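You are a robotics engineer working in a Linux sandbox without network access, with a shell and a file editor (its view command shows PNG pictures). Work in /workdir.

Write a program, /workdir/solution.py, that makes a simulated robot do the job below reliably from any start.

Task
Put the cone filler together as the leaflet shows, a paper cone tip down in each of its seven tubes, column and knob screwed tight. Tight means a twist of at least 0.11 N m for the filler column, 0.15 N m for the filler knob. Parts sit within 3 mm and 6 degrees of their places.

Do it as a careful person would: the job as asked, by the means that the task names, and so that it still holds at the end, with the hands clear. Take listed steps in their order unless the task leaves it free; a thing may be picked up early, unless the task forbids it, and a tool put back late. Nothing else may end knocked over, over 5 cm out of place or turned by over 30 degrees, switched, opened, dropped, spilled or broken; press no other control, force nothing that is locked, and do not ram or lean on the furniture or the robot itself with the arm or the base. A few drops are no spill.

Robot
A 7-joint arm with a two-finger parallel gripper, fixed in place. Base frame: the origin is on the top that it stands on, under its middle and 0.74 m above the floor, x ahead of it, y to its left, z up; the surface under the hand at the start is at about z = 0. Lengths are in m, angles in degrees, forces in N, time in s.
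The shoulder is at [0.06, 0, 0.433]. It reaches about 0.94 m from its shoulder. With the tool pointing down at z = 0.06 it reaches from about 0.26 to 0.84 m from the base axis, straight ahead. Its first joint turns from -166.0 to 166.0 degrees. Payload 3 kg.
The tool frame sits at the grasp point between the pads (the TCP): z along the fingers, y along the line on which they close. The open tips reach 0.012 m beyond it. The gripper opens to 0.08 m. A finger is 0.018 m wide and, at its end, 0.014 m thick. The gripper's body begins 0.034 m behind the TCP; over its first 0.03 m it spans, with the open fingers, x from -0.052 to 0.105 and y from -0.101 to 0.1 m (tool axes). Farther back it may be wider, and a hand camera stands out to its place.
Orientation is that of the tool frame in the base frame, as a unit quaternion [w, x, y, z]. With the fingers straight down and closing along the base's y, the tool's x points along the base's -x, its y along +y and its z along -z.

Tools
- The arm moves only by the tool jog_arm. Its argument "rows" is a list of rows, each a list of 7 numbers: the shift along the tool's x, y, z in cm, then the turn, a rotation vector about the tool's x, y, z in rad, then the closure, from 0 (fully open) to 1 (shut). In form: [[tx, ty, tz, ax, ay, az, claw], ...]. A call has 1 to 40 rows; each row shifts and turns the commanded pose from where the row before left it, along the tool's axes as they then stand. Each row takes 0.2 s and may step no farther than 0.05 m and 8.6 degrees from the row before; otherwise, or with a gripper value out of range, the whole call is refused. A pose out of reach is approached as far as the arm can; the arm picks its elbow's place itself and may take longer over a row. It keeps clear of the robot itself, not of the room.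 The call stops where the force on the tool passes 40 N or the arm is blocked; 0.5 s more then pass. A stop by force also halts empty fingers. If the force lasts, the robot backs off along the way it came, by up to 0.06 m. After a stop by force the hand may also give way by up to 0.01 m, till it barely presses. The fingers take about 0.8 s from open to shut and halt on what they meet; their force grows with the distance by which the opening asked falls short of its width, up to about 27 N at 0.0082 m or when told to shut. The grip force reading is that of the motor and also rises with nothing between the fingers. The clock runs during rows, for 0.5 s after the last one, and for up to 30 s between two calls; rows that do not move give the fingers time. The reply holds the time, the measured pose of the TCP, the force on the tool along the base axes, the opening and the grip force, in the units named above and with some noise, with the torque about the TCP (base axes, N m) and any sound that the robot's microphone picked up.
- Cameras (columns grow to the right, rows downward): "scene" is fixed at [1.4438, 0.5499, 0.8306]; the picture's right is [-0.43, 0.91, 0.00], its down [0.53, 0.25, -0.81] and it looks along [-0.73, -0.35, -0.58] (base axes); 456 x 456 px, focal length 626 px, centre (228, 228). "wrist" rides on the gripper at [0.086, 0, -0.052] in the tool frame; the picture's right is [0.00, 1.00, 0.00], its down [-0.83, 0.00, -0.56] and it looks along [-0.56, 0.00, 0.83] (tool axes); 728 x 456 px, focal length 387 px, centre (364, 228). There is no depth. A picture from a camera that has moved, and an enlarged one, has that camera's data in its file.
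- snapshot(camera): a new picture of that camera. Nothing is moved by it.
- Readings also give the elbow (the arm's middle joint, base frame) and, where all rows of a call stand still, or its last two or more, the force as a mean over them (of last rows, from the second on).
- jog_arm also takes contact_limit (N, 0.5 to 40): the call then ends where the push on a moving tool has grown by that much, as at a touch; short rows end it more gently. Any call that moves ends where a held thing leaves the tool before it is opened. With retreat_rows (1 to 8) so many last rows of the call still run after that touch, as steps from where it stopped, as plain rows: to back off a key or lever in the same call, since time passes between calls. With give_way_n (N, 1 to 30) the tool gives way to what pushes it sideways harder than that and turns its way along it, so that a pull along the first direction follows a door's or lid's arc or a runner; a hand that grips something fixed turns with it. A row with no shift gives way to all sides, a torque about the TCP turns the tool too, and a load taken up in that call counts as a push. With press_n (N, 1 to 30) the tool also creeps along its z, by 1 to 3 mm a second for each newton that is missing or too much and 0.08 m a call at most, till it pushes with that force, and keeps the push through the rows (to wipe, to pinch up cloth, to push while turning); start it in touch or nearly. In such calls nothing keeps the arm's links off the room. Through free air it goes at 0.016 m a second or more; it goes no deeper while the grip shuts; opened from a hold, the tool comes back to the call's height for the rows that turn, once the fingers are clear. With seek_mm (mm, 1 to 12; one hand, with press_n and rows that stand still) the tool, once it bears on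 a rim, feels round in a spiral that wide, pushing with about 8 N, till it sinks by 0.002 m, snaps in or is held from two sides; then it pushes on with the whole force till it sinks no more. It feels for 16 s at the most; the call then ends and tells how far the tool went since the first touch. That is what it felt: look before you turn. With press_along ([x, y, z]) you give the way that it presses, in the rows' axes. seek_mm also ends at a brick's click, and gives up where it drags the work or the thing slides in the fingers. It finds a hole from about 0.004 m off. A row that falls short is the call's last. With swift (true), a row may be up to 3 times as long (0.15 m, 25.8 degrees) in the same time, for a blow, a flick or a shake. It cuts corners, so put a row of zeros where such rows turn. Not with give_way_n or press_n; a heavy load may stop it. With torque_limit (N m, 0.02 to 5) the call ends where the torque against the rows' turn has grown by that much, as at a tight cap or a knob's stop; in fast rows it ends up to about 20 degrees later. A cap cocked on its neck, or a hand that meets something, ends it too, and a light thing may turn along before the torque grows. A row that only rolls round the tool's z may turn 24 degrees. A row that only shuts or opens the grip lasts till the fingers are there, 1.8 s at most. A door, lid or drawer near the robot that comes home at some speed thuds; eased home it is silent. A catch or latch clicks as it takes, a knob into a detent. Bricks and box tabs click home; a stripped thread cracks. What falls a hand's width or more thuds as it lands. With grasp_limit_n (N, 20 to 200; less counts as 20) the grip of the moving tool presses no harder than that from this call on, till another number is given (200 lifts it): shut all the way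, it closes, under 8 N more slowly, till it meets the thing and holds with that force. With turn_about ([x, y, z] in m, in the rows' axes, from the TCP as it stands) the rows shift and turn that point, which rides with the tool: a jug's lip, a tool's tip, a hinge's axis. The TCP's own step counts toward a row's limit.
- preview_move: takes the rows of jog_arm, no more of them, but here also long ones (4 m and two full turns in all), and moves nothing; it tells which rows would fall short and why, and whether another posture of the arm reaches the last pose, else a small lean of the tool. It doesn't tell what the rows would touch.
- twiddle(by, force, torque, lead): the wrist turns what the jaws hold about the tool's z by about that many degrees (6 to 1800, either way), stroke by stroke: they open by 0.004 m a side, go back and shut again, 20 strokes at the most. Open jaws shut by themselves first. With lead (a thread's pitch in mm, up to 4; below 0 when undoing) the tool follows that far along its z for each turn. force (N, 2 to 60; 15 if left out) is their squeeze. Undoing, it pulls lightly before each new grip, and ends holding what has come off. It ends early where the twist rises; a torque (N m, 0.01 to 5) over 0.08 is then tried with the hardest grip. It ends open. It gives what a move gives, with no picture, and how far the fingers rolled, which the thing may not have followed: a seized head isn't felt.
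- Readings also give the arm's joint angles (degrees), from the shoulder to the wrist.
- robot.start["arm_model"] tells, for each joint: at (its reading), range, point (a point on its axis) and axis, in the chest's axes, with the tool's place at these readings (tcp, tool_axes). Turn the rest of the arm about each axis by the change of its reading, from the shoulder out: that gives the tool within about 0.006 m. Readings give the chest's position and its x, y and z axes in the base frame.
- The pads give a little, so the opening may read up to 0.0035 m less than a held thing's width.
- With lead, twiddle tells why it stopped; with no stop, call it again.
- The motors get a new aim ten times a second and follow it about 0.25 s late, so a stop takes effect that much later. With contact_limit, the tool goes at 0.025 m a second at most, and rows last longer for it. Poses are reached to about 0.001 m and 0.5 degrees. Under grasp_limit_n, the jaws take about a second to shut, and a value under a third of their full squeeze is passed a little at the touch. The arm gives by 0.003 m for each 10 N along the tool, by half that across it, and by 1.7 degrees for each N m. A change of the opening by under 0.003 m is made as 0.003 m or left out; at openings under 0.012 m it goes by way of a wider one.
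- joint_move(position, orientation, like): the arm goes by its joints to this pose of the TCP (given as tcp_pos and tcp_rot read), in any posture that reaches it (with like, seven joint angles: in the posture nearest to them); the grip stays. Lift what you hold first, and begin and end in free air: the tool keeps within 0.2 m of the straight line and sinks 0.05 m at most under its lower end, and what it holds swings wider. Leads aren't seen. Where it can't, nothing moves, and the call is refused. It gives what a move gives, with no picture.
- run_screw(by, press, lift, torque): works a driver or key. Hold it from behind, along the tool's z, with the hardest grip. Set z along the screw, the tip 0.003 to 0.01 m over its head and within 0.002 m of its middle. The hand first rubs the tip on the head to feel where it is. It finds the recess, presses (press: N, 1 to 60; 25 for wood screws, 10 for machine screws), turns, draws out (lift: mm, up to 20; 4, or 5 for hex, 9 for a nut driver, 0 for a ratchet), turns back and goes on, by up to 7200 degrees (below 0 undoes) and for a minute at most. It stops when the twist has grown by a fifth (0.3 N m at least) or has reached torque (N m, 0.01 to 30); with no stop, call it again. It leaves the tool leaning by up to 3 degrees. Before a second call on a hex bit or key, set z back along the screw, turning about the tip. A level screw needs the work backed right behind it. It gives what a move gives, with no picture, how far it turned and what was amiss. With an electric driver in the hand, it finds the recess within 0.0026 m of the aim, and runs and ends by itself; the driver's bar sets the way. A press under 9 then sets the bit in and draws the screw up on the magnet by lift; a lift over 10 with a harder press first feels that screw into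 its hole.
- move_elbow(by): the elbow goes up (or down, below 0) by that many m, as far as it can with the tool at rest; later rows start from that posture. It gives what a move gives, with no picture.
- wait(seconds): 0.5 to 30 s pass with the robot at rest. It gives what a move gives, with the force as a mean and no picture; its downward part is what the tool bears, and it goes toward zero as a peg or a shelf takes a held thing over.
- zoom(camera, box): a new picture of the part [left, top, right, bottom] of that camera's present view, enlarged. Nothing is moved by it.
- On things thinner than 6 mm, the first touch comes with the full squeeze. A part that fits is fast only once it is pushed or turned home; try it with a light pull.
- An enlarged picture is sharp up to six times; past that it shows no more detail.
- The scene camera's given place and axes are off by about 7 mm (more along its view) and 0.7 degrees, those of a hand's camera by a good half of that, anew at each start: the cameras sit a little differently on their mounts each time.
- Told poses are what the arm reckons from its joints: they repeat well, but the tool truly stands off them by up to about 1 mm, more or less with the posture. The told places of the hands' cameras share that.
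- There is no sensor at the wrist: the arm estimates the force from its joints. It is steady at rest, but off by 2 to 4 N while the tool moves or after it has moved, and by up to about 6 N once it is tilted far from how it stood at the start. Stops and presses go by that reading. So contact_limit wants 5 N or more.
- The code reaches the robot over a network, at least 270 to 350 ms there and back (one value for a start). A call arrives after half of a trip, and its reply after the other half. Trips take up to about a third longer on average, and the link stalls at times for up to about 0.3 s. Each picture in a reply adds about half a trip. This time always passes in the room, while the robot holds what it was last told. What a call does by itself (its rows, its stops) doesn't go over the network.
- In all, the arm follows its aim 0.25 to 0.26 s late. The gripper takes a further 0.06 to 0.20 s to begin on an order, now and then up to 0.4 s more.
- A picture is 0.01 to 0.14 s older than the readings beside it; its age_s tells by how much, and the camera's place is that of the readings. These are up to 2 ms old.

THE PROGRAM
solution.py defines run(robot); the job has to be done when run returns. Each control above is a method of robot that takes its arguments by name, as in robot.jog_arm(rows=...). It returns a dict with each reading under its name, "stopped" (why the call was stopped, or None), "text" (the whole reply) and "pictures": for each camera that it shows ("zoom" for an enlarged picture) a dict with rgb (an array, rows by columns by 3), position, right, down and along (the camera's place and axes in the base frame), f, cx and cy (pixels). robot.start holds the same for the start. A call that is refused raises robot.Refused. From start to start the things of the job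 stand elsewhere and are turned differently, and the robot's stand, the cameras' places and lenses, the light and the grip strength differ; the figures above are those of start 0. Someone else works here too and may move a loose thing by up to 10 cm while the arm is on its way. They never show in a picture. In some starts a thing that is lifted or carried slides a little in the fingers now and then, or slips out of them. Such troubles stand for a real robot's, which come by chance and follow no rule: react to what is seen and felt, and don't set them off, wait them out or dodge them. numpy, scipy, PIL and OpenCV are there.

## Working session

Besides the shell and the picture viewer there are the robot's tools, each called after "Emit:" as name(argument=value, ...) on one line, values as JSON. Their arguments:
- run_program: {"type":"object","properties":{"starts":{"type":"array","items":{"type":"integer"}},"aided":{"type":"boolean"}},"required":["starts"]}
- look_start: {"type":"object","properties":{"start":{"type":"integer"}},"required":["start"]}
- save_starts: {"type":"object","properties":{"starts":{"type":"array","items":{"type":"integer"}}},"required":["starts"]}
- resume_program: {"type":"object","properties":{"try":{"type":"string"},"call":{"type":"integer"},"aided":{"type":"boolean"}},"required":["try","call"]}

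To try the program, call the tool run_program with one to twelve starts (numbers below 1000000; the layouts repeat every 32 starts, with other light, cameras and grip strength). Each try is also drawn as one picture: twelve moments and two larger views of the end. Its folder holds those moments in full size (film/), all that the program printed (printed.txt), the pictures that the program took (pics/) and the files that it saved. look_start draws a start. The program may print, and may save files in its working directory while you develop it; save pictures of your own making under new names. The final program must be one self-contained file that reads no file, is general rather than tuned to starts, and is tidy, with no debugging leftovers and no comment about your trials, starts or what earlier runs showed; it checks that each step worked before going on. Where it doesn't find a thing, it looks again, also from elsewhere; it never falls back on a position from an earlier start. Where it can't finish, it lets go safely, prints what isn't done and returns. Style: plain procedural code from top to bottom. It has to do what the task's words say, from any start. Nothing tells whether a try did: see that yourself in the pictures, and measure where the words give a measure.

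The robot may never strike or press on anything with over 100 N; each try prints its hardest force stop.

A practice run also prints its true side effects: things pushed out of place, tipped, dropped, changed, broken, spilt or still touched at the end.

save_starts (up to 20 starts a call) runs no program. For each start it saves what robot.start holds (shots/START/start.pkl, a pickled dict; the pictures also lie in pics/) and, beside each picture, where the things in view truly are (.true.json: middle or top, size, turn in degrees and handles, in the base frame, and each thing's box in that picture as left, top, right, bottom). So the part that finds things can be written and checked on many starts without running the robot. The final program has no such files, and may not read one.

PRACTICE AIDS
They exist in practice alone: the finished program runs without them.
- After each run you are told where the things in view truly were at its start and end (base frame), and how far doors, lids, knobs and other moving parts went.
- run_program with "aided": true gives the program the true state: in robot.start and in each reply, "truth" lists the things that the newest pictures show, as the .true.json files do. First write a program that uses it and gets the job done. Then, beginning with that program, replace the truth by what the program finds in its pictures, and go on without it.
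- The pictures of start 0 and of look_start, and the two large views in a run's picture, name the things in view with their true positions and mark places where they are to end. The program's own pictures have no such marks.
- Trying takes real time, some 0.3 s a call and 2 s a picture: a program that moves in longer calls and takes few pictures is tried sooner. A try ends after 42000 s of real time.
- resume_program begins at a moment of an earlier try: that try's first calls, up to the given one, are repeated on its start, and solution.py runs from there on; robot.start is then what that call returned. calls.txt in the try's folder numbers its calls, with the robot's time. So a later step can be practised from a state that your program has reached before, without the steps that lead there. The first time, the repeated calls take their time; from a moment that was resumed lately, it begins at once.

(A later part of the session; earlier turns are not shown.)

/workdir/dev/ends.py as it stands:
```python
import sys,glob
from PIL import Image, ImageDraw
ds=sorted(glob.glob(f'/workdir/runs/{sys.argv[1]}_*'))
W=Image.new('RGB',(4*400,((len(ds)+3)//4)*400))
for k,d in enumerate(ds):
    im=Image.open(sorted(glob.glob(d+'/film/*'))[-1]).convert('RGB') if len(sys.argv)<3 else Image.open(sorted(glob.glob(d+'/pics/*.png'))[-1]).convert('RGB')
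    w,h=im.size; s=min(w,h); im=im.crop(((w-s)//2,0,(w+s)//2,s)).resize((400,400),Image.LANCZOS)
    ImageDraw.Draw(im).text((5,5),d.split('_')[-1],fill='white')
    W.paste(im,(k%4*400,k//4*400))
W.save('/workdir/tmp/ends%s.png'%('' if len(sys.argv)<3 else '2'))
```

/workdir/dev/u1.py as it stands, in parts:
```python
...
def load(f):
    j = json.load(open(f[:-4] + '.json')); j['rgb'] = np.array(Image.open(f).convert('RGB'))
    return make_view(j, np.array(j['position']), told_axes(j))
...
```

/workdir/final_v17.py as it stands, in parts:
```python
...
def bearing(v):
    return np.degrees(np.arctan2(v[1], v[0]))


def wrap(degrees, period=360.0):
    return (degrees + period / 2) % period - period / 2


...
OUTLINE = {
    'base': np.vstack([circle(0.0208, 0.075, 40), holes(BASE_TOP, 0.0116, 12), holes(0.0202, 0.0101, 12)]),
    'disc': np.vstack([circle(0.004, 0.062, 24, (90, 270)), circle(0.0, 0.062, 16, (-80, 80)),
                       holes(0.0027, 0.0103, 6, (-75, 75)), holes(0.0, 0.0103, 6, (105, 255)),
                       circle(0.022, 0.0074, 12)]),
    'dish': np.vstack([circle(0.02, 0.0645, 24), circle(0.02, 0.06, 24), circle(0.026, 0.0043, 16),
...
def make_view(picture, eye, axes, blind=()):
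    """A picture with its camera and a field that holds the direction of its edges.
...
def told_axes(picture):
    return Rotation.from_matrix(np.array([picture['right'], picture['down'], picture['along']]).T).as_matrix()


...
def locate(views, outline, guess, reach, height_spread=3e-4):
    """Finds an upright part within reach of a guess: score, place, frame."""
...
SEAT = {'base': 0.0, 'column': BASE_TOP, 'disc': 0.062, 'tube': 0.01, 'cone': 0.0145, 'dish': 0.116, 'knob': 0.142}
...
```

Emit:
run_program(starts=[270,271,272,273,274,275,276,277,278,279])

```text
start 270: the program ran to its end; ended at 1549 s after 663 calls; force stops 0; side effects: none; picture: runs/098_start270/film.png
truly, at the start (base frame, m): filler base middle [0.026, -0.507, 0.017], turned -83.0 degrees; guide disc middle [-0.014, -0.797, 0.011], turned -113.0 degrees; cone tube middle [0.186, -0.845, 0.059], turned 78.0 degrees; paper cone middle [0.243, -0.377, 0.061], turned 77.0 degrees; cone tube middle [0.195, -0.804, 0.059], turned 78.0 degrees; paper cone middle [0.252, -0.336, 0.061], turned 77.0 degrees; cone tube middle [0.203, -0.763, 0.059], turned 78.0 degrees; paper cone middle [0.261, -0.295, 0.061], turned 77.0 degrees; cone tube middle [0.212, -0.722, 0.059], turned 78.0 degrees; paper cone middle [0.27, -0.254, 0.061], turned 77.0 degrees; cone tube middle [0.142, -0.814, 0.059], turned 78.0 degrees; paper cone middle [0.199, -0.345, 0.061], turned 77.0 degrees; cone tube middle [0.15, -0.773, 0.059], turned 78.0 degrees; paper cone middle [0.208, -0.304, 0.061], turned 77.0 degrees; cone tube middle [0.159, -0.732, 0.059], turned 78.0 degrees; paper cone middle [0.217, -0.263, 0.061], turned 77.0 degrees
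truly, at the end (base frame, m): filler base middle [0.026, -0.508, 0.017], turned -83.0 degrees; guide disc middle [0.026, -0.508, 0.073], turned 72.0 degrees; cone tube middle [0.057, -0.537, 0.063], turned -135.0 degrees; paper cone middle [0.07, -0.503, 0.069], turned 56.0 degrees; cone tube middle [-0.01, -0.531, 0.063], turned -93.0 degrees; paper cone middle [0.05, -0.471, 0.069], turned 48.0 degrees; paper cone middle [-0.013, -0.493, 0.069], turned -22.0 degrees; cone tube middle [0.069, -0.502, 0.063], turned 11.0 degrees; paper cone middle [0.021, -0.551, 0.069], turned 41.0 degrees; cone tube middle [0.022, -0.55, 0.063], turned -77.0 degrees; paper cone middle [0.013, -0.466, 0.069], turned 128.0 degrees; paper cone middle [-0.01, -0.53, 0.069], turned 70.0 degrees; cone tube middle [0.049, -0.471, 0.063], turned 68.0 degrees; paper cone middle [0.056, -0.538, 0.069], turned 36.0 degrees; filling dish middle [0.026, -0.508, 0.129], turned -80.0 degrees; filler knob middle [0.026, -0.508, 0.155], turned 137.0 degrees
The cone filler is put together.

start 271: the program ran to its end; ended at 1378 s after 597 calls; force stops 1, the hardest at 40 N; side effects: none; picture: runs/098_start271/film.png
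truly, at the start (base frame, m): filler base middle [0.479, 0.09, 0.017], turned -160.0 degrees; guide disc middle [0.67, -0.017, 0.011], turned 106.0 degrees; cone tube middle [0.831, 0.218, 0.059], turned 173.0 degrees; paper cone middle [0.31, 0.188, 0.061], turned -163.0 degrees; cone tube middle [0.789, 0.224, 0.059], turned 173.0 degrees; paper cone middle [0.269, 0.176, 0.061], turned -163.0 degrees; cone tube middle [0.748, 0.229, 0.059], turned 173.0 degrees; paper cone middle [0.229, 0.163, 0.061], turned -163.0 degrees; cone tube middle [0.706, 0.234, 0.059], turned 173.0 degrees; paper cone middle [0.189, 0.151, 0.061], turned -163.0 degrees; cone tube middle [0.804, 0.171, 0.059], turned 173.0 degrees; paper cone middle [0.304, 0.134, 0.061], turned -163.0 degrees; cone tube middle [0.762, 0.177, 0.059], turned 173.0 degrees; paper cone middle [0.264, 0.122, 0.061], turned -163.0 degrees; cone tube middle [0.721, 0.182, 0.059], turned 173.0 degrees; paper cone middle [0.224, 0.109, 0.061], turned -163.0 degrees
truly, at the end (base frame, m): filler base middle [0.479, 0.09, 0.017], turned -160.0 degrees; guide disc middle [0.479, 0.09, 0.073], turned 98.0 degrees; cone tube middle [0.52, 0.076, 0.063], turned 35.0 degrees; paper cone middle [0.514, 0.114, 0.069], turned 173.0 degrees; cone tube middle [0.457, 0.053, 0.063], turned -66.0 degrees; paper cone middle [0.446, 0.121, 0.069], turned -139.0 degrees; paper cone middle [0.456, 0.054, 0.069], turned 101.0 degrees; cone tube middle [0.483, 0.133, 0.063], turned -79.0 degrees; paper cone middle [0.493, 0.05, 0.069], turned 153.0 degrees; cone tube middle [0.494, 0.05, 0.063], turned -123.0 degrees; paper cone middle [0.482, 0.132, 0.069], turned -150.0 degrees; paper cone middle [0.436, 0.084, 0.069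], turned -62.0 degrees; cone tube middle [0.514, 0.113, 0.063], turned 75.0 degrees; paper cone middle [0.519, 0.077, 0.069], turned -178.0 degrees; filling dish middle [0.479, 0.09, 0.129], turned 47.0 degrees; filler knob middle [0.479, 0.09, 0.155], turned 3.0 degrees
Setback: the dish slipped out of the fingers
The cone filler is put together.

start 272: the program ran to its end; ended at 1367 s after 619 calls; force stops 0; side effects: none; picture: runs/098_start272/film.png
truly, at the start (base frame, m): filler base middle [0.451, 0.024, 0.017], turned 48.0 degrees; guide disc middle [0.203, 0.06, 0.011], turned 8.0 degrees; cone tube middle [0.186, -0.224, 0.059], turned 6.0 degrees; paper cone middle [0.599, -0.181, 0.061], turned -5.0 degrees; cone tube middle [0.227, -0.219, 0.059], turned 6.0 degrees; paper cone middle [0.641, -0.184, 0.061], turned -5.0 degrees; cone tube middle [0.269, -0.215, 0.059], turned 6.0 degrees; paper cone middle [0.683, -0.188, 0.061], turned -5.0 degrees; cone tube middle [0.311, -0.21, 0.059], turned 6.0 degrees; paper cone middle [0.725, -0.192, 0.061], turned -5.0 degrees; cone tube middle [0.201, -0.172, 0.059], turned 6.0 degrees; paper cone middle [0.625, -0.133, 0.061], turned -5.0 degrees; cone tube middle [0.243, -0.167, 0.059], turned 6.0 degrees; paper cone middle [0.666, -0.137, 0.061], turned -5.0 degrees; cone tube middle [0.285, -0.163, 0.059], turned 6.0 degrees; paper cone middle [0.708, -0.14, 0.061], turned -5.0 degrees
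truly, at the end (base frame, m): filler base middle [0.451, 0.024, 0.017], turned 48.0 degrees; guide disc middle [0.451, 0.024, 0.073], turned -3.0 degrees; cone tube middle [0.431, -0.014, 0.063], turned 29.0 degrees; paper cone middle [0.488, 0.048, 0.069], turned -9.0 degrees; cone tube middle [0.409, 0.017, 0.063], turned -58.0 degrees; paper cone middle [0.419, 0.052, 0.069], turned -14.0 degrees; cone tube middle [0.454, 0.067, 0.063], turned -176.0 degrees; paper cone middle [0.429, -0.013, 0.069], turned -84.0 degrees; cone tube middle [0.487, 0.048, 0.063], turned 28.0 degrees; paper cone middle [0.491, 0.01, 0.069], turned 7.0 degrees; cone tube middle [0.493, 0.011, 0.063], turned 106.0 degrees; paper cone middle [0.455, 0.067, 0.069], turned -34.0 degrees; cone tube middle [0.467, -0.016, 0.063], turned -2.0 degrees; paper cone middle [0.408, 0.018, 0.069], turned 52.0 degrees; cone tube middle [0.42, 0.053, 0.063], turned 88.0 degrees; paper cone middle [0.465, -0.017, 0.069], turned 34.0 degrees
Setback: the disc slipped out of the fingers
The cone filler is put together.

start 273: the program ran to its end; ended at 1396 s after 598 calls; force stops 0; side effects: none; picture: runs/098_start273/film.png
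truly, at the start (base frame, m): filler base middle [0.303, 0.411, 0.017], turned -152.0 degrees; guide disc middle [0.496, 0.516, 0.011], turned -134.0 degrees; cone tube middle [0.484, 0.719, 0.059], turned -148.0 degrees; paper cone middle [0.13, 0.351, 0.061], turned -139.0 degrees; cone tube middle [0.448, 0.697, 0.059], turned -148.0 degrees; paper cone middle [0.098, 0.324, 0.061], turned -139.0 degrees; cone tube middle [0.413, 0.675, 0.059], turned -148.0 degrees; paper cone middle [0.067, 0.296, 0.061], turned -139.0 degrees; cone tube middle [0.377, 0.653, 0.059], turned -148.0 degrees; paper cone middle [0.035, 0.268, 0.061], turned -139.0 degrees; cone tube middle [0.493, 0.666, 0.059], turned -148.0 degrees; paper cone middle [0.147, 0.3, 0.061], turned -139.0 degrees; cone tube middle [0.457, 0.644, 0.059], turned -148.0 degrees; paper cone middle [0.115, 0.272, 0.061], turned -139.0 degrees; cone tube middle [0.421, 0.622, 0.059], turned -148.0 degrees; paper cone middle [0.084, 0.245, 0.061], turned -139.0 degrees
truly, at the end (base frame, m): filler base middle [0.303, 0.411, 0.017], turned -152.0 degrees; guide disc middle [0.303, 0.411, 0.073], turned -152.0 degrees; cone tube middle [0.345, 0.404, 0.063], turned 38.0 degrees; paper cone middle [0.335, 0.439, 0.069], turned -148.0 degrees; cone tube middle [0.323, 0.373, 0.063], turned -34.0 degrees; paper cone middle [0.301, 0.454, 0.069], turned -113.0 degrees; paper cone middle [0.262, 0.401, 0.069], turned -161.0 degrees; cone tube middle [0.301, 0.454, 0.063], turned -80.0 degrees; paper cone middle [0.322, 0.374, 0.069], turned 135.0 degrees; paper cone middle [0.268, 0.436, 0.069], turned -109.0 degrees; cone tube middle [0.268, 0.437, 0.063], turned 38.0 degrees; paper cone middle [0.285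, 0.371, 0.069], turned -135.0 degrees; cone tube middle [0.335, 0.44, 0.063], turned -90.0 degrees; paper cone middle [0.346, 0.403, 0.069], turned 180.0 degrees; filling dish middle [0.303, 0.411, 0.129], turned 107.0 degrees; filler knob middle [0.303, 0.411, 0.155], turned 118.0 degrees
Setback: the tube slipped out of the fingers
The cone filler is put together.

start 274: the program ran to its end; ended at 1285 s after 547 calls; force stops 0; side effects: none; picture: runs/098_start274/film.png
truly, at the start (base frame, m): filler base middle [0.48, 0.028, 0.017], turned -167.0 degrees; guide disc middle [0.794, -0.004, 0.011], turned 164.0 degrees; cone tube middle [0.813, 0.237, 0.059], turned -146.0 degrees; paper cone middle [0.304, 0.214, 0.061], turned 174.0 degrees; cone tube middle [0.778, 0.213, 0.059], turned -146.0 degrees; paper cone middle [0.262, 0.218, 0.061], turned 174.0 degrees; cone tube middle [0.743, 0.189, 0.059], turned -146.0 degrees; paper cone middle [0.22, 0.223, 0.061], turned 174.0 degrees; cone tube middle [0.709, 0.166, 0.059], turned -146.0 degrees; paper cone middle [0.179, 0.227, 0.061], turned 174.0 degrees; cone tube middle [0.824, 0.183, 0.059], turned -146.0 degrees; paper cone middle [0.278, 0.166, 0.061], turned 174.0 degrees; cone tube middle [0.789, 0.16, 0.059], turned -146.0 degrees; paper cone middle [0.236, 0.171, 0.061], turned 174.0 degrees; cone tube middle [0.754, 0.136, 0.059], turned -146.0 degrees; paper cone middle [0.194, 0.175, 0.061], turned 174.0 degrees
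truly, at the end (base frame, m): filler base middle [0.479, 0.027, 0.017], turned -169.0 degrees; guide disc middle [0.479, 0.026, 0.073], turned -169.0 degrees; cone tube middle [0.517, 0.007, 0.063], turned 66.0 degrees; paper cone middle [0.518, 0.044, 0.069], turned 150.0 degrees; cone tube middle [0.451, -0.006, 0.063], turned -63.0 degrees; paper cone middle [0.491, 0.068, 0.069], turned 158.0 degrees; cone tube middle [0.453, 0.061, 0.063], turned 15.0 degrees; paper cone middle [0.452, 0.061, 0.069], turned -171.0 degrees; cone tube middle [0.518, 0.045, 0.063], turned -142.0 degrees; paper cone middle [0.452, -0.005, 0.069], turned 65.0 degrees; cone tube middle [0.487, -0.015, 0.063], turned -105.0 degrees; paper cone middle [0.436, 0.027, 0.069], turned 162.0 degrees; cone tube middle [0.436, 0.027, 0.063], turned 14.0 degrees; paper cone middle [0.487, -0.015, 0.069], turned 126.0 degrees; cone tube middle [0.49, 0.068, 0.063], turned -87.0 degrees; paper cone middle [0.517, 0.006, 0.069], turned 131.0 degrees
The cone filler is put together.

start 275: the program ran to its end; ended at 1258 s after 553 calls; force stops 0; side effects: none; picture: runs/098_start275/film.png
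truly, at the start (base frame, m): filler base middle [0.373, 0.267, 0.017], turned -47.0 degrees; guide disc middle [0.231, 0.148, 0.011], turned 57.0 degrees; cone tube middle [0.253, -0.059, 0.059], turned 46.0 degrees; paper cone middle [0.658, 0.31, 0.061], turned 56.0 degrees; cone tube middle [0.282, -0.029, 0.059], turned 46.0 degrees; paper cone middle [0.682, 0.345, 0.061], turned 56.0 degrees; cone tube middle [0.311, 0.001, 0.059], turned 46.0 degrees; paper cone middle [0.706, 0.38, 0.061], turned 56.0 degrees; cone tube middle [0.341, 0.031, 0.059], turned 46.0 degrees; paper cone middle [0.729, 0.414, 0.061], turned 56.0 degrees; cone tube middle [0.231, -0.009, 0.059], turned 46.0 degrees; paper cone middle [0.629, 0.356, 0.061], turned 56.0 degrees; cone tube middle [0.261, 0.021, 0.059], turned 46.0 degrees; paper cone middle [0.653, 0.39, 0.061], turned 56.0 degrees; cone tube middle [0.29, 0.051, 0.059], turned 46.0 degrees; paper cone middle [0.676, 0.425, 0.061], turned 56.0 degrees
truly, at the end (base frame, m): filler base middle [0.373, 0.267, 0.017], turned -47.0 degrees; guide disc middle [0.373, 0.267, 0.073], turned -98.0 degrees; cone tube middle [0.395, 0.23, 0.063], turned 60.0 degrees; paper cone middle [0.371, 0.308, 0.069], turned 122.0 degrees; paper cone middle [0.334, 0.255, 0.069], turned 43.0 degrees; cone tube middle [0.37, 0.309, 0.063], turned 175.0 degrees; paper cone middle [0.394, 0.23, 0.069], turned 0.0 degrees; cone tube middle [0.404, 0.296, 0.063], turned 58.0 degrees; paper cone middle [0.415, 0.26, 0.069], turned 71.0 degrees; cone tube middle [0.416, 0.26, 0.063], turned 108.0 degrees; paper cone middle [0.406, 0.296, 0.069], turned 61.0 degrees; paper cone middle [0.337, 0.29, 0.069], turned 43.0 degrees; paper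 cone middle [0.358, 0.226, 0.069], turned 166.0 degrees; filling dish middle [0.373, 0.267, 0.129], turned 58.0 degrees; filler knob middle [0.373, 0.267, 0.155], turned 55.0 degrees; leaflet middle [0.205, 0.463, 0.133], turned 52.0 degrees
The cone filler is put together.

start 276: the program ran to its end; ended at 1441 s after 603 calls; force stops 0; side effects: none; picture: runs/098_start276/film.png
truly, at the start (base frame, m): filler base middle [0.409, 0.206, 0.017], turned 121.0 degrees; guide disc middle [0.23, 0.142, 0.011], turned 138.0 degrees; cone tube middle [0.248, -0.081, 0.059], turned 37.0 degrees; paper cone middle [0.639, 0.325, 0.061], turned 34.0 degrees; cone tube middle [0.281, -0.055, 0.059], turned 37.0 degrees; paper cone middle [0.674, 0.349, 0.061], turned 34.0 degrees; cone tube middle [0.315, -0.03, 0.059], turned 37.0 degrees; paper cone middle [0.709, 0.372, 0.061], turned 34.0 degrees; cone tube middle [0.348, -0.005, 0.059], turned 37.0 degrees; paper cone middle [0.743, 0.396, 0.061], turned 34.0 degrees; cone tube middle [0.234, -0.028, 0.059], turned 37.0 degrees; paper cone middle [0.628, 0.378, 0.061], turned 34.0 degrees; cone tube middle [0.268, -0.003, 0.059], turned 37.0 degrees; paper cone middle [0.663, 0.402, 0.061], turned 34.0 degrees; cone tube middle [0.302, 0.023, 0.059], turned 37.0 degrees; paper cone middle [0.698, 0.425, 0.061], turned 34.0 degrees
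truly, at the end (base frame, m): filler base middle [0.409, 0.206, 0.017], turned 121.0 degrees; guide disc middle [0.409, 0.206, 0.073], turned 172.0 degrees; cone tube middle [0.403, 0.164, 0.063], turned 35.0 degrees; paper cone middle [0.452, 0.208, 0.069], turned 3.0 degrees; cone tube middle [0.368, 0.221, 0.063], turned 122.0 degrees; paper cone middle [0.397, 0.248, 0.069], turned -40.0 degrees; cone tube middle [0.432, 0.242, 0.063], turned 136.0 degrees; paper cone middle [0.372, 0.185, 0.069], turned 73.0 degrees; cone tube middle [0.451, 0.21, 0.063], turned 40.0 degrees; paper cone middle [0.437, 0.175, 0.069], turned 32.0 degrees; cone tube middle [0.439, 0.175, 0.063], turned 71.0 degrees; paper cone middle [0.434, 0.241, 0.069], turned 106.0 degrees; cone tube middle [0.372, 0.184, 0.063], turned -54.0 degrees; paper cone middle [0.369, 0.221, 0.069], turned 56.0 degrees; cone tube middle [0.395, 0.247, 0.063], turned 65.0 degrees; paper cone middle [0.402, 0.162, 0.069], turned 10.0 degrees
The cone filler is put together.

start 277: the program ran to its end; ended at 1288 s after 550 calls; force stops 0; side effects: none; picture: runs/098_start277/film.png
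truly, at the start (base frame, m): filler base middle [0.48, 0.244, 0.017], turned 100.0 degrees; guide disc middle [0.709, 0.413, 0.011], turned -141.0 degrees; cone tube middle [0.608, 0.597, 0.059], turned -130.0 degrees; paper cone middle [0.244, 0.315, 0.061], turned -146.0 degrees; cone tube middle [0.581, 0.564, 0.059], turned -130.0 degrees; paper cone middle [0.209, 0.291, 0.061], turned -146.0 degrees; cone tube middle [0.554, 0.532, 0.059], turned -130.0 degrees; paper cone middle [0.175, 0.267, 0.061], turned -146.0 degrees; cone tube middle [0.527, 0.5, 0.059], turned -130.0 degrees; paper cone middle [0.14, 0.244, 0.061], turned -146.0 degrees; cone tube middle [0.633, 0.548, 0.059], turned -130.0 degrees; paper cone middle [0.255, 0.262, 0.061], turned -146.0 degrees; cone tube middle [0.606, 0.516, 0.059], turned -130.0 degrees; paper cone middle [0.22, 0.238, 0.061], turned -146.0 degrees; cone tube middle [0.579, 0.484, 0.059], turned -130.0 degrees; paper cone middle [0.186, 0.214, 0.061], turned -146.0 degrees
truly, at the end (base frame, m): filler base middle [0.48, 0.244, 0.017], turned 99.0 degrees; guide disc middle [0.48, 0.244, 0.073], turned -157.0 degrees; cone tube middle [0.521, 0.232, 0.063], turned 54.0 degrees; paper cone middle [0.516, 0.269, 0.069], turned 173.0 degrees; paper cone middle [0.482, 0.288, 0.069], turned -175.0 degrees; cone tube middle [0.447, 0.273, 0.063], turned 14.0 degrees; paper cone middle [0.437, 0.237, 0.069], turned -168.0 degrees; cone tube middle [0.515, 0.269, 0.063], turned -124.0 degrees; paper cone middle [0.496, 0.204, 0.069], turned 133.0 degrees; paper cone middle [0.447, 0.272, 0.069], turned 174.0 degrees; paper cone middle [0.458, 0.207, 0.069], turned 103.0 degrees; cone tube middle [0.482, 0.287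, 0.063], turned -89.0 degrees; paper cone middle [0.521, 0.231, 0.069], turned -150.0 degrees; filling dish middle [0.48, 0.244, 0.129], turned -104.0 degrees; filler knob middle [0.48, 0.244, 0.155], turned -41.0 degrees; leaflet middle [0.63, 0.04, 0.133], turned -138.0 degrees
The cone filler is put together.

start 278: the program ran to its end; ended at 1431 s after 609 calls; force stops 0; side effects: none; picture: runs/098_start278/film.png
truly, at the start (base frame, m): filler base middle [0.373, 0.221, 0.017], turned -48.0 degrees; guide disc middle [0.251, 0.055, 0.011], turned -52.0 degrees; cone tube middle [0.348, -0.077, 0.059], turned 37.0 degrees; paper cone middle [0.653, 0.233, 0.061], turned 43.0 degrees; cone tube middle [0.382, -0.052, 0.059], turned 37.0 degrees; paper cone middle [0.684, 0.262, 0.061], turned 43.0 degrees; cone tube middle [0.415, -0.027, 0.059], turned 37.0 degrees; paper cone middle [0.715, 0.29, 0.061], turned 43.0 degrees; cone tube middle [0.448, -0.001, 0.059], turned 37.0 degrees; paper cone middle [0.745, 0.319, 0.061], turned 43.0 degrees; cone tube middle [0.335, -0.025, 0.059], turned 37.0 degrees; paper cone middle [0.635, 0.284, 0.061], turned 43.0 degrees; cone tube middle [0.368, 0.001, 0.059], turned 37.0 degrees; paper cone middle [0.665, 0.313, 0.061], turned 43.0 degrees; cone tube middle [0.402, 0.026, 0.059], turned 37.0 degrees; paper cone middle [0.696, 0.341, 0.061], turned 43.0 degrees
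truly, at the end (base frame, m): filler base middle [0.373, 0.22, 0.017], turned -48.0 degrees; guide disc middle [0.373, 0.22, 0.073], turned -48.0 degrees; cone tube middle [0.394, 0.183, 0.063], turned 56.0 degrees; paper cone middle [0.405, 0.248, 0.069], turned 16.0 degrees; cone tube middle [0.332, 0.208, 0.063], turned -96.0 degrees; paper cone middle [0.338, 0.245, 0.069], turned -4.0 degrees; cone tube middle [0.37, 0.263, 0.063], turned 177.0 degrees; paper cone middle [0.356, 0.182, 0.069], turned 85.0 degrees; paper cone middle [0.415, 0.213, 0.069], turned 17.0 degrees; paper cone middle [0.371, 0.264, 0.069], turned 141.0 degrees; cone tube middle [0.357, 0.181, 0.063], turned -41.0 degrees; paper cone middle [0.332, 0.209, 0.069], turned 64.0 degrees; cone tube middle [0.338, 0.245, 0.063], turned -165.0 degrees; paper cone middle [0.393, 0.182, 0.069], turned 32.0 degrees; filling dish middle [0.373, 0.221, 0.129], turned -46.0 degrees; filler knob middle [0.373, 0.22, 0.155], turned -135.0 degrees
The cone filler is put together.

start 279: the program ran to its end; ended at 1238 s after 556 calls; force stops 0; side effects: none; picture: runs/098_start279/film.png
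truly, at the start (base frame, m): filler base middle [0.429, 0.225, 0.017], turned 45.0 degrees; guide disc middle [0.203, 0.145, 0.011], turned 45.0 degrees; cone tube middle [0.223, -0.064, 0.059], turned 26.0 degrees; paper cone middle [0.609, 0.257, 0.061], turned 48.0 degrees; cone tube middle [0.261, -0.045, 0.059], turned 26.0 degrees; paper cone middle [0.637, 0.289, 0.061], turned 48.0 degrees; cone tube middle [0.299, -0.027, 0.059], turned 26.0 degrees; paper cone middle [0.665, 0.32, 0.061], turned 48.0 degrees; cone tube middle [0.337, -0.009, 0.059], turned 26.0 degrees; paper cone middle [0.693, 0.351, 0.061], turned 48.0 degrees; cone tube middle [0.221, -0.009, 0.059], turned 26.0 degrees; paper cone middle [0.586, 0.306, 0.061], turned 48.0 degrees; cone tube middle [0.259, 0.009, 0.059], turned 26.0 degrees; paper cone middle [0.614, 0.338, 0.061], turned 48.0 degrees; cone tube middle [0.296, 0.027, 0.059], turned 26.0 degrees; paper cone middle [0.642, 0.369, 0.061], turned 48.0 degrees
truly, at the end (base frame, m): filler base middle [0.429, 0.226, 0.017], turned 45.0 degrees; guide disc middle [0.429, 0.226, 0.073], turned 45.0 degrees; cone tube middle [0.442, 0.185, 0.063], turned 25.0 degrees; paper cone middle [0.465, 0.247, 0.069], turned 8.0 degrees; cone tube middle [0.386, 0.221, 0.063], turned 142.0 degrees; paper cone middle [0.398, 0.257, 0.069], turned -29.0 degrees; cone tube middle [0.434, 0.269, 0.063], turned 164.0 degrees; paper cone middle [0.405, 0.189, 0.069], turned 47.0 degrees; cone tube middle [0.465, 0.248, 0.063], turned 59.0 degrees; paper cone middle [0.467, 0.211, 0.069], turned 54.0 degrees; cone tube middle [0.469, 0.212, 0.063], turned 77.0 degrees; paper cone middle [0.434, 0.268, 0.069], turned 125.0 degrees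; cone tube middle [0.405, 0.189, 0.063], turned -47.0 degrees; paper cone middle [0.385, 0.221, 0.069], turned 58.0 degrees; cone tube middle [0.399, 0.256, 0.063], turned 80.0 degrees; paper cone middle [0.442, 0.184, 0.069], turned 13.0 degrees
The cone filler is put together.
```

```bash
cd /workdir && cmp solution.py final_v17.py && echo same; python3 - <<'E'
P=360/7
d={270:(-83,72,-80),271:(-160,98,47),272:(48,-3,None),273:(-152,-152,107),274:(-169,-169,None),275:(-47,-98,58),276:(121,172,None),277:(99,-157,-104),278:(-48,-48,-46),279:(45,45,None)}
w=lambda a:round((a+P/2)%P-P/2,1)
for k,(b,disc,dish) in d.items(): print(k,'disc',w(disc-b),'dish',None if dish is None else w(dish-b))
E
python3 dev/ends.py 098; python3 dev/ends.py 098 x; grep -n -i "stop\|force" runs/098_start271/calls.txt | head; sed -n '430,500p' runs/098_start271/calls.txt | awk '{printf "%s ", $0; if (NR%5==0) print ""}' | cut -c1-220; ls runs/098_start271/film; sed -n '1303p' solution.py
```

```text
same
270 disc 0.7 dish 3.0
271 disc 0.9 dish 1.3
272 disc 0.4 dish None
273 disc 0.0 dish 1.9
274 disc 0.0 dish None
275 disc 0.4 dish 2.1
276 disc -0.4 dish None
277 disc 1.1 dish 2.7
278 disc 0.0 dish 2.0
279 disc 0.0 dish None
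430 909.8 s jog_arm 431 913.9 s jog_arm 432 915.2 s jog_arm 433 916.9 s jog_arm 434 917.2 s zoom 
435 920.1 s joint_move 436 924.2 s joint_move 437 924.6 s zoom 438 930.2 s joint_move 439 930.6 s zoom 
440 933.2 s joint_move 441 933.5 s zoom 442 941.0 s jog_arm 443 943.4 s joint_move 444 944.9 s joint_move 
445 946.3 s joint_move 446 946.7 s zoom 447 948.2 s jog_arm 448 948.5 s zoom 449 951.1 s jog_arm 
450 952.6 s jog_arm 451 954.4 s jog_arm 452 955.8 s jog_arm 453 956.2 s snapshot 454 958.3 s joint_move 
455 960.5 s joint_move 456 962.9 s joint_move 457 963.3 s snapshot 458 966.7 s joint_move 459 967.0 s snapshot 
460 969.8 s joint_move 461 972.5 s joint_move 462 974.5 s joint_move 463 974.9 s snapshot 464 976.7 s joint_move 
465 977.1 s snapshot 466 980.0 s joint_move 467 980.4 s zoom 468 986.0 s joint_move 469 986.4 s zoom 
470 988.9 s joint_move 471 989.4 s zoom 472 997.3 s joint_move 473 997.8 s zoom 474 1000.2 s joint_move 
475 1001.8 s joint_move 476 1002.3 s zoom 477 1007.4 s jog_arm 478 1010.3 s joint_move 479 1014.1 s joint_move 
480 1016.8 s joint_move 481 1018.2 s joint_move 482 1019.5 s joint_move 483 1019.9 s zoom 484 1021.5 s jog_arm 
485 1021.9 s zoom 486 1024.5 s jog_arm 487 1025.8 s jog_arm 488 1027.5 s jog_arm 489 1029.8 s joint_move 
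490 1031.3 s joint_move 491 1033.5 s joint_move 492 1033.9 s snapshot 493 1036.7 s jog_arm 494 1037.8 s jog_arm 
495 1039.7 s jog_arm 496 1041.9 s jog_arm 497 1043.2 s jog_arm 498 1045.0 s jog_arm 499 1045.3 s zoom 
500 1048.0 s jog_arm 
00_0s.png
01_33s.png
02_70s.png
03_115s.png
04_272s.png
05_337s.png
06_465s.png
07_576s.png
08_789s.png
09_1062s.png
10_1221s.png
11_1378s.png
    """Tries how the held part may have slid or pivoted; returns the offset and turn that suit the views best.
```

View /workdir/tmp/ends.png

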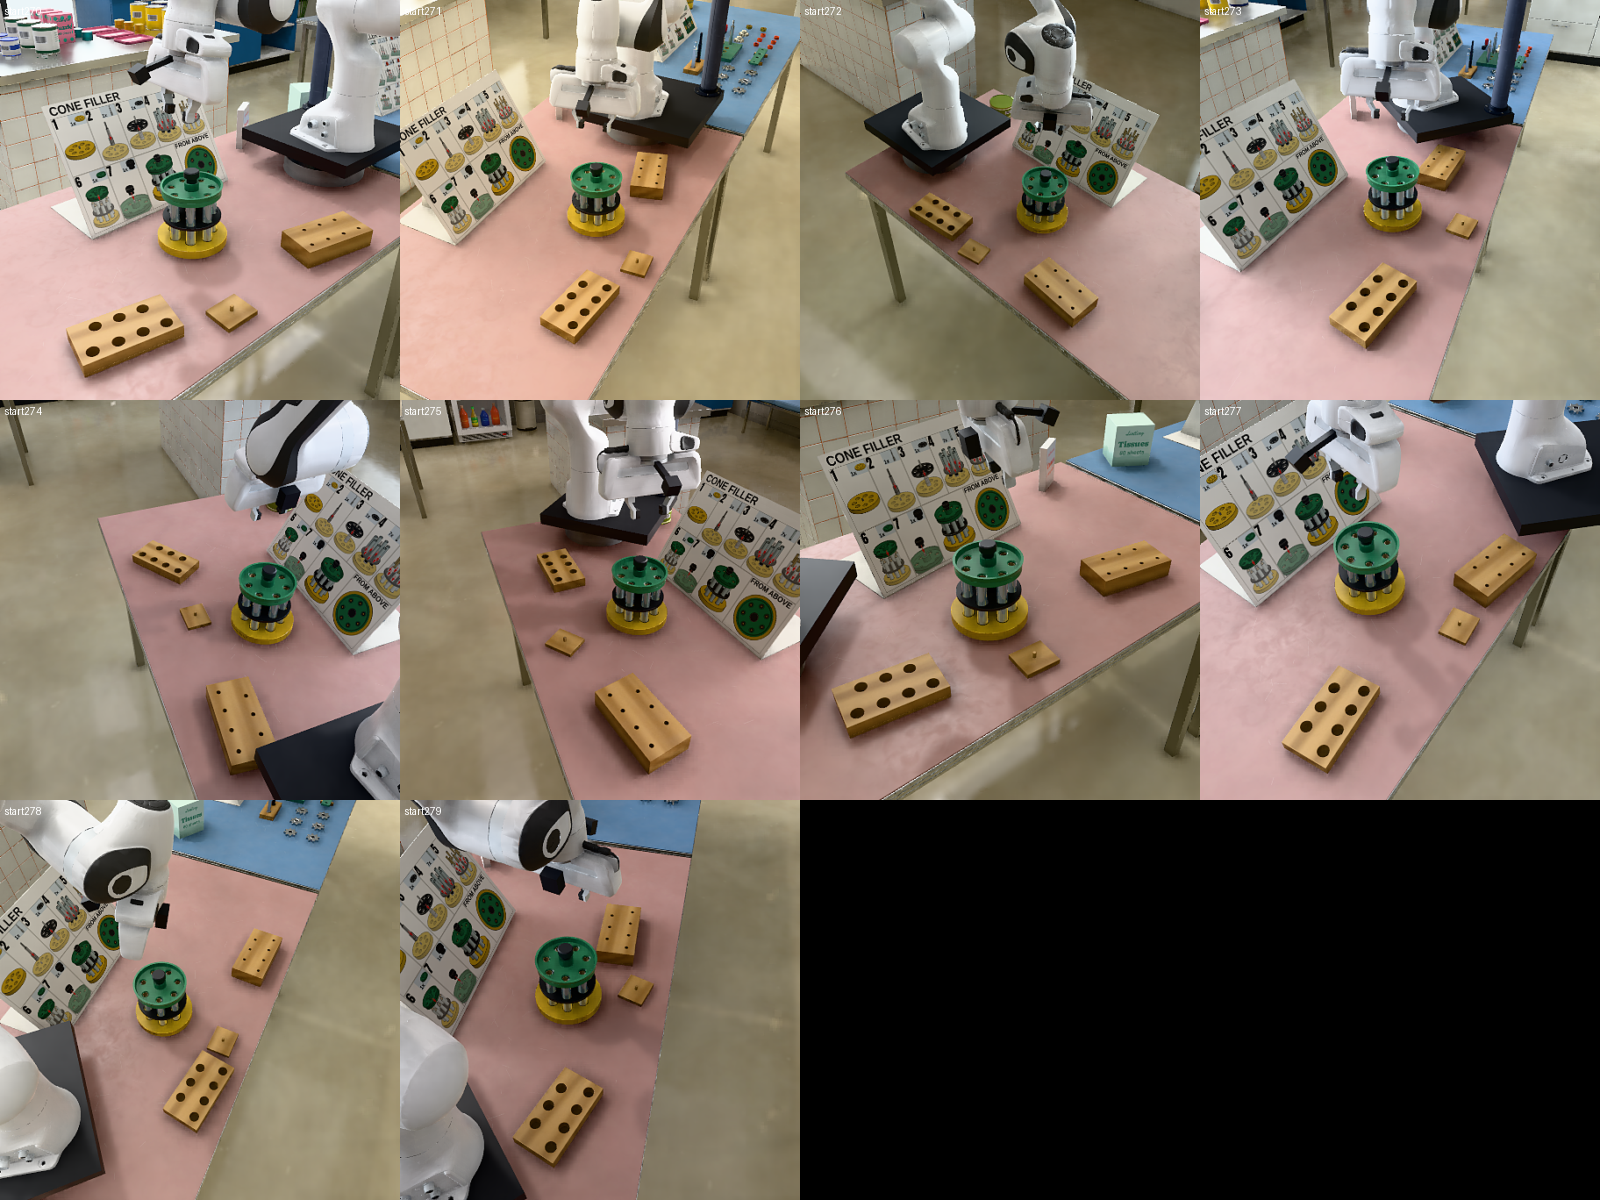

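View /workdir/tmp/ends2.png

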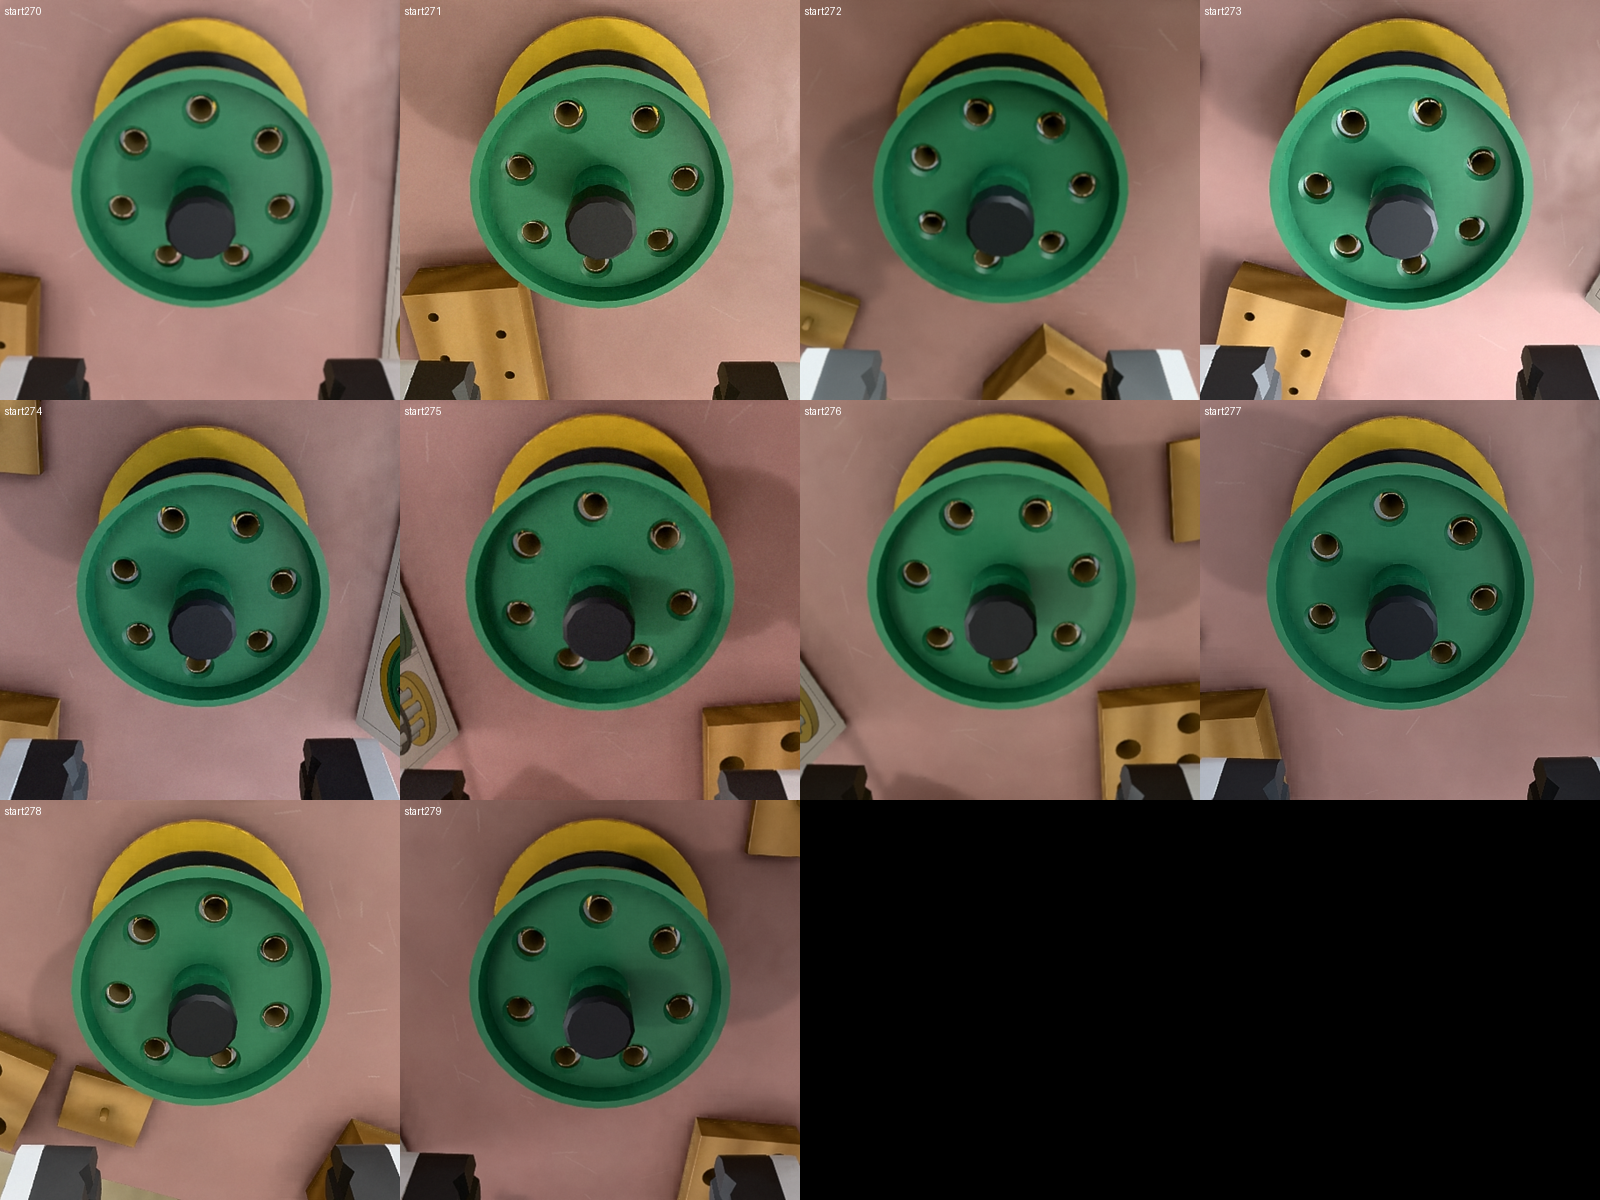

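```bash
cd /workdir && cat runs/097_start262/pics/644_zoom.json | tr -d ' \n' | cut -c1-600; echo; sed -n '/^def look(/,/^def /p' solution.py; sed -n '/^def locate(/,/^def /p' solution.py; sed -n '/^def seat_of(/,/^def /p' solution.py; grep -n "^def view_of\|^def make_view\|^def as_view\|def .*view" solution.py; head -3 runs/098_start271/calls.txt; grep -v -E "^[0-9]+ [0-9.]+ s [a-z_]+$" runs/098_start271/calls.txt | head
```

```text
{"position":[0.4081,-0.0202,0.3633],"right":[0.9791,0.2035,-0.0011],"down":[0.186,-0.893,0.4098],"along":[0.0823,-0.4014,-0.9122],"f":580.0,"cx":365.9,"cy":217.1,"age_s":0.02}

def look(job, at=None, enlarge=1.0):
    """A hand camera view, enlarged about a point if one is given. It is blind behind the fingers."""
    if at is None:
        picture = job['robot'].snapshot(camera='wrist')['pictures']['wrist']
    else:
        lens = job['robot'].start['pictures']['wrist']
        half = np.array([lens['cx'], lens['cy']])
        eye, axes = camera_pose(job['place'], job['axes'], job['mount'])
        middle = project({**lens, 'eye': eye, 'axes': axes}, at)
        middle = np.clip(middle, half / enlarge, 2 * half - half / enlarge)
        box = np.r_[middle - half / enlarge, middle + half / enlarge]
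        picture = job['robot'].zoom(camera='wrist', box=box.tolist())['pictures']['zoom']
    place, axes = job['place'], told_axes(picture) @ CAMERA_AXES.T
    corners = np.array([corner for box in FINGER_BOXES for corner in itertools.product(*box.T)])
    corners[:, 1] += job['reply']['gripper_width'] / 2 + 0.001
    fingers = [place + (corners * [1, side, 1]) @ axes.T for side in (-1, 1)]
    return {**make_view(picture, *camera_pose(place, axes, job['mount']), fingers), 'tool': (place, axes)}


def past(view, cloud):
def locate(views, outline, guess, reach, height_spread=3e-4):
    """Finds an upright part within reach of a guess: score, place, frame."""
    grain = 0.001 if abs(outline[:, :2]).max() > 0.03 else 0.0005
    coarse = [shrink(view, guess + UP * outline[:, 2].max(), grain) for view in views]
    _, place, frame = search(coarse, outline, grid(guess, reach, 1.5 * grain))
    _, place, frame = refine(coarse, outline, place, frame, height_spread)
    _, place, frame = refine(views, outline, place, frame, height_spread)
    return match(coarse, outline, place, frame)[0], place, frame


# ---------------------------------------------------------------- the arm
# A stance is [x, y, z, heading, lean]: the hand camera faces the heading, and a lean turns the
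# hand about the jaws' line so that the camera rises.

SHOULDER = np.array([0.06, 0.0, 0.433])
UPPER_ARM, ELBOW, FOREARM, WRIST, HAND = 0.316, 0.0825, 0.384, 0.088, 0.207
JOINT_RANGE = np.array([[-164, 164], [-99, 99], [-164, 164], [6, 174], [-164, 164], [-33, 179], [-209, 119]])
CAMERA_PLACE = np.array([0.086, 0.0, -0.052])
CAMERA_AXES = turn([0, np.radians(-34.25), 0]) @ spin(90)


def tip(degrees):
def seat_of(job, kind, hole):
    base = job['base']
    return base['place'] + UP * SEAT[kind] + (0 if hole is None else base['frame'] @ HOLES[hole])


def lifted(outline, height):
121:def make_view(picture, eye, axes, blind=()):
143:def project(view, points):
153:def inside(view, pixels):
157:def trace(view, outline, places, frame):
171:def match(views, outline, places, frame=LEVEL):
192:def search(views, outline, places, frame=LEVEL):
205:def nearest_edges(view, pixels, normals, reach):
248:def refine(views, outline, place, frame=LEVEL, height_spread=3e-4):
255:def shrink(view, place, grain):
265:def locate(views, outline, guess, reach, height_spread=3e-4):
664:def past(view, cloud):
670:def past_held(job, view):
680:def past_plate(views, kind):
698:def remount(view, mount):
703:def solve_mount(views, base):
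738:def colour_mask(view, colour):
750:def colour_share(views, colour, cells):
769:def spot(views, kind, middle, reach, count=1, looks=None):
812:def spot_lying(views, kind, middle, reach, step, headings, count=1):
839:def fit_lying_column(views, part):
865:def pin_down(views, part, reach):
886:def map_table(views, middle, parts):
960:def overviews(job, middle):
972:def closer_views(job, target, distance, enlarge=1.0, count=2):
998:def find_base(job, views):
1010:def follow_filler(job, views, guess):
1028:def review_filler(job, guess):
1067:def note_loose(job, views, kind, middle, reach, least):
1092:def note_overlooked(job, views, kind):
1099:def note_strays(job, views, kind):
1122:def take_stock(job, views, more):
1286:def hand_view(view, kind):
1302:def likeliest_hold(views, held):
1325:def fit_hold(views, held, offset, frame):
1422:def find_mouth(job, view, kind, seat):
1 1.1 s jog_arm
2 1.4 s snapshot
3 4.2 s joint_move
```

View /workdir/runs/098_start271/film.png

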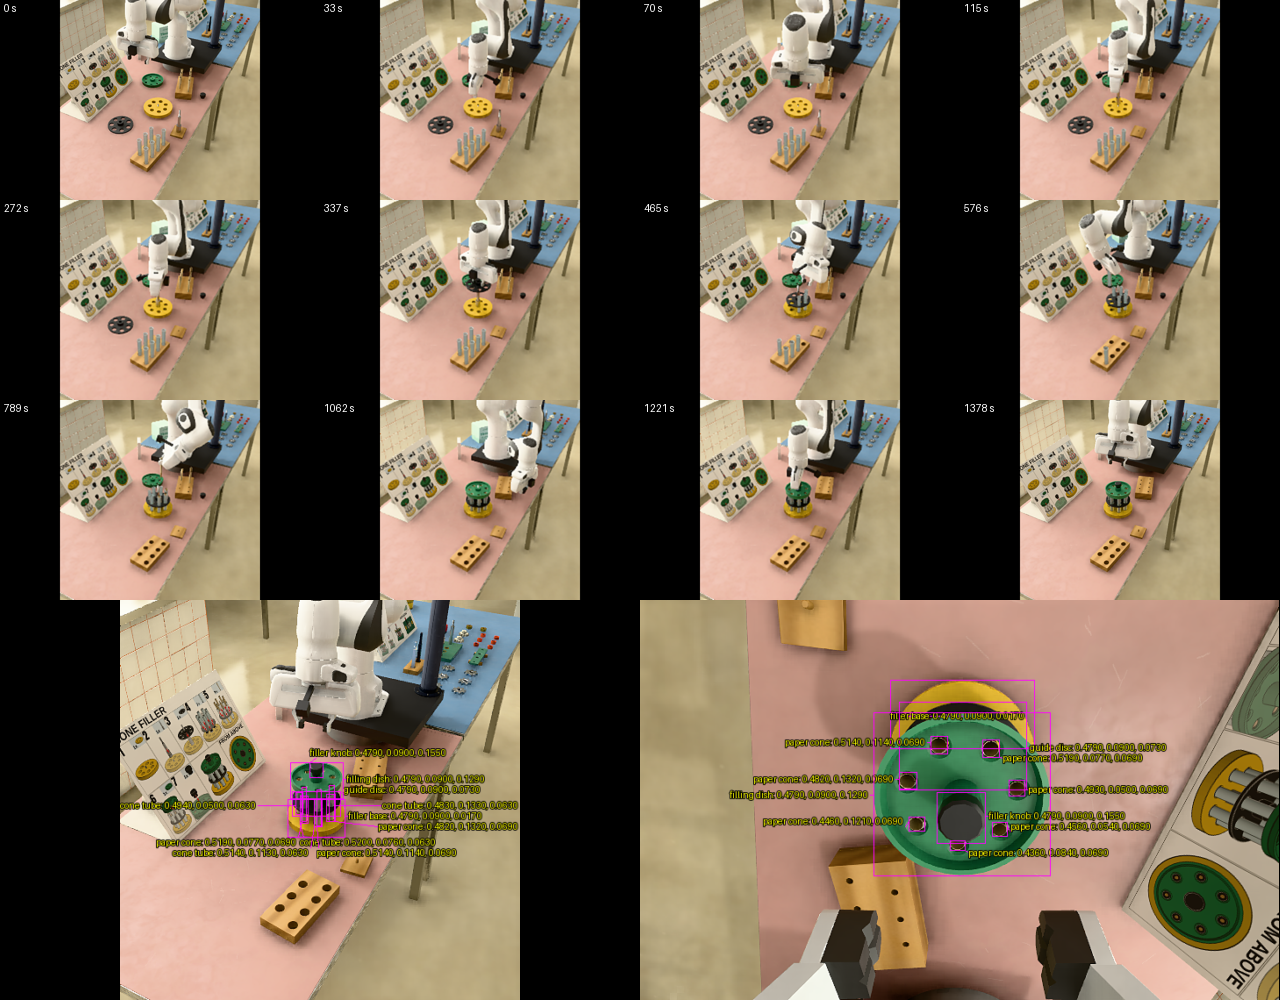

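```bash
cd /workdir && cat > dev/w1.py <<'E'
import sys, glob, json, numpy as np
from PIL import Image
sys.path.insert(0,'/workdir')
import final_v17 as S
T={258:(.266,-.371,-137,119),259:(.451,-.028,56,155),260:(.275,.399,137,-18),261:(.471,.068,179,78),262:(.428,-.12,-95,None),263:(.541,.013,-2,0),264:(.09,-.528,-68,-15),265:(.5,-.032,84,137),266:(.526,.047,174,177),267:(.028,-.448,82,34),268:(.428,-.12,12,-88),269:(.507,.032,21,173),
270:(.026,-.508,-83,-80),271:(.479,.09,-160,47),272:(.451,.024,48,None),273:(.303,.411,-152,107),274:(.479,.027,-169,None),275:(.373,.267,-47,58),276:(.409,.206,121,None),277:(.48,.244,99,-104),278:(.373,.22,-48,-46),279:(.429,.226,45,None)}
for k,(x,y,b,d) in T.items():
    f=sorted(glob.glob(f'/workdir/runs/09[78]_start{k}/pics/*.png'))[-1]
    p=json.load(open(f[:-4]+'.json')); p={a:np.array(v) for a,v in p.items()}; p['rgb']=np.array(Image.open(f).convert('RGB'))
    v=S.make_view(p,p['position'],S.told_axes(p))
    sc,pl,fr=S.locate([v],S.OUTLINE['dish'],np.array([x,y,S.SEAT['dish']]),0.018,0.006)
    print(k,'score %.2f'%sc,'measured %.1f'%S.wrap(S.bearing(fr[:,0])-b,S.PITCH),'true',None if d is None else round(S.wrap(d-b,S.PITCH),1))
E
python3 dev/w1.py
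python3 - <<'E'
L=[l.split() for l in open('/workdir/runs/098_start271/calls.txt')]
t=[0]+[float(l[1]) for l in L]
prev=None
for i,l in enumerate(L):
    if l[3]=='twiddle' and (prev is None or i-prev>40):
        print([(L[j][0],L[j][3][:5],round(t[j+1]-t[j],1)) for j in range(i-16,i+1)])
    if l[3]=='twiddle': prev=i
E
```

```text
258 score 0.68 measured -14.7 true -1.1
259 score 0.69 measured -17.4 true -3.9
260 score 0.64 measured -13.4 true -0.7
261 score 0.65 measured -10.7 true 1.9
262 score 0.55 measured -9.6 true None
263 score 0.63 measured -10.8 true 2.0
264 score 0.70 measured -11.0 true 1.6
265 score 0.62 measured -10.4 true 1.6
266 score 0.68 measured -10.1 true 3.0
267 score 0.61 measured -9.8 true 3.4
268 score 0.59 measured -9.8 true 2.9
269 score 0.61 measured -15.1 true -2.3
270 score 0.67 measured -10.1 true 3.0
271 score 0.65 measured -11.8 true 1.3
272 score 0.42 measured -8.8 true None
273 score 0.59 measured -11.3 true 1.9
274 score 0.64 measured -10.9 true None
275 score 0.62 measured -11.2 true 2.1
276 score 0.63 measured -11.1 true None
277 score 0.67 measured -10.1 true 2.7
278 score 0.68 measured -10.6 true 2.0
279 score 0.63 measured -12.5 true None
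[('48', 'snaps', 0.4), ('49', 'jog_a', 4.5), ('50', 'snaps', 0.4), ('51', 'jog_a', 3.4), ('52', 'jog_a', 1.1), ('53', 'jog_a', 2.2), ('54', 'jog_a', 1.1), ('55', 'jog_a', 1.7), ('56', 'jog_a', 1.0), ('57', 'jog_a', 1.2), ('58', 'jog_a', 1.0), ('59', 'jog_a', 4.9), ('60', 'jog_a', 1.3), ('61', 'jog_a', 2.1), ('62', 'jog_a', 2.1), ('63', 'jog_a', 1.1), ('64', 'twidd', 60.9)]
[('512', 'joint', 2.5), ('513', 'snaps', 0.4), ('514', 'jog_a', 2.5), ('515', 'jog_a', 1.1), ('516', 'jog_a', 1.6), ('517', 'jog_a', 1.1), ('518', 'jog_a', 1.7), ('519', 'jog_a', 5.1), ('520', 'jog_a', 1.0), ('521', 'jog_a', 1.1), ('522', 'jog_a', 1.1), ('523', 'jog_a', 4.9), ('524', 'jog_a', 1.3), ('525', 'jog_a', 2.1), ('526', 'jog_a', 2.1), ('527', 'jog_a', 1.1), ('528', 'twidd', 58.4)]
```

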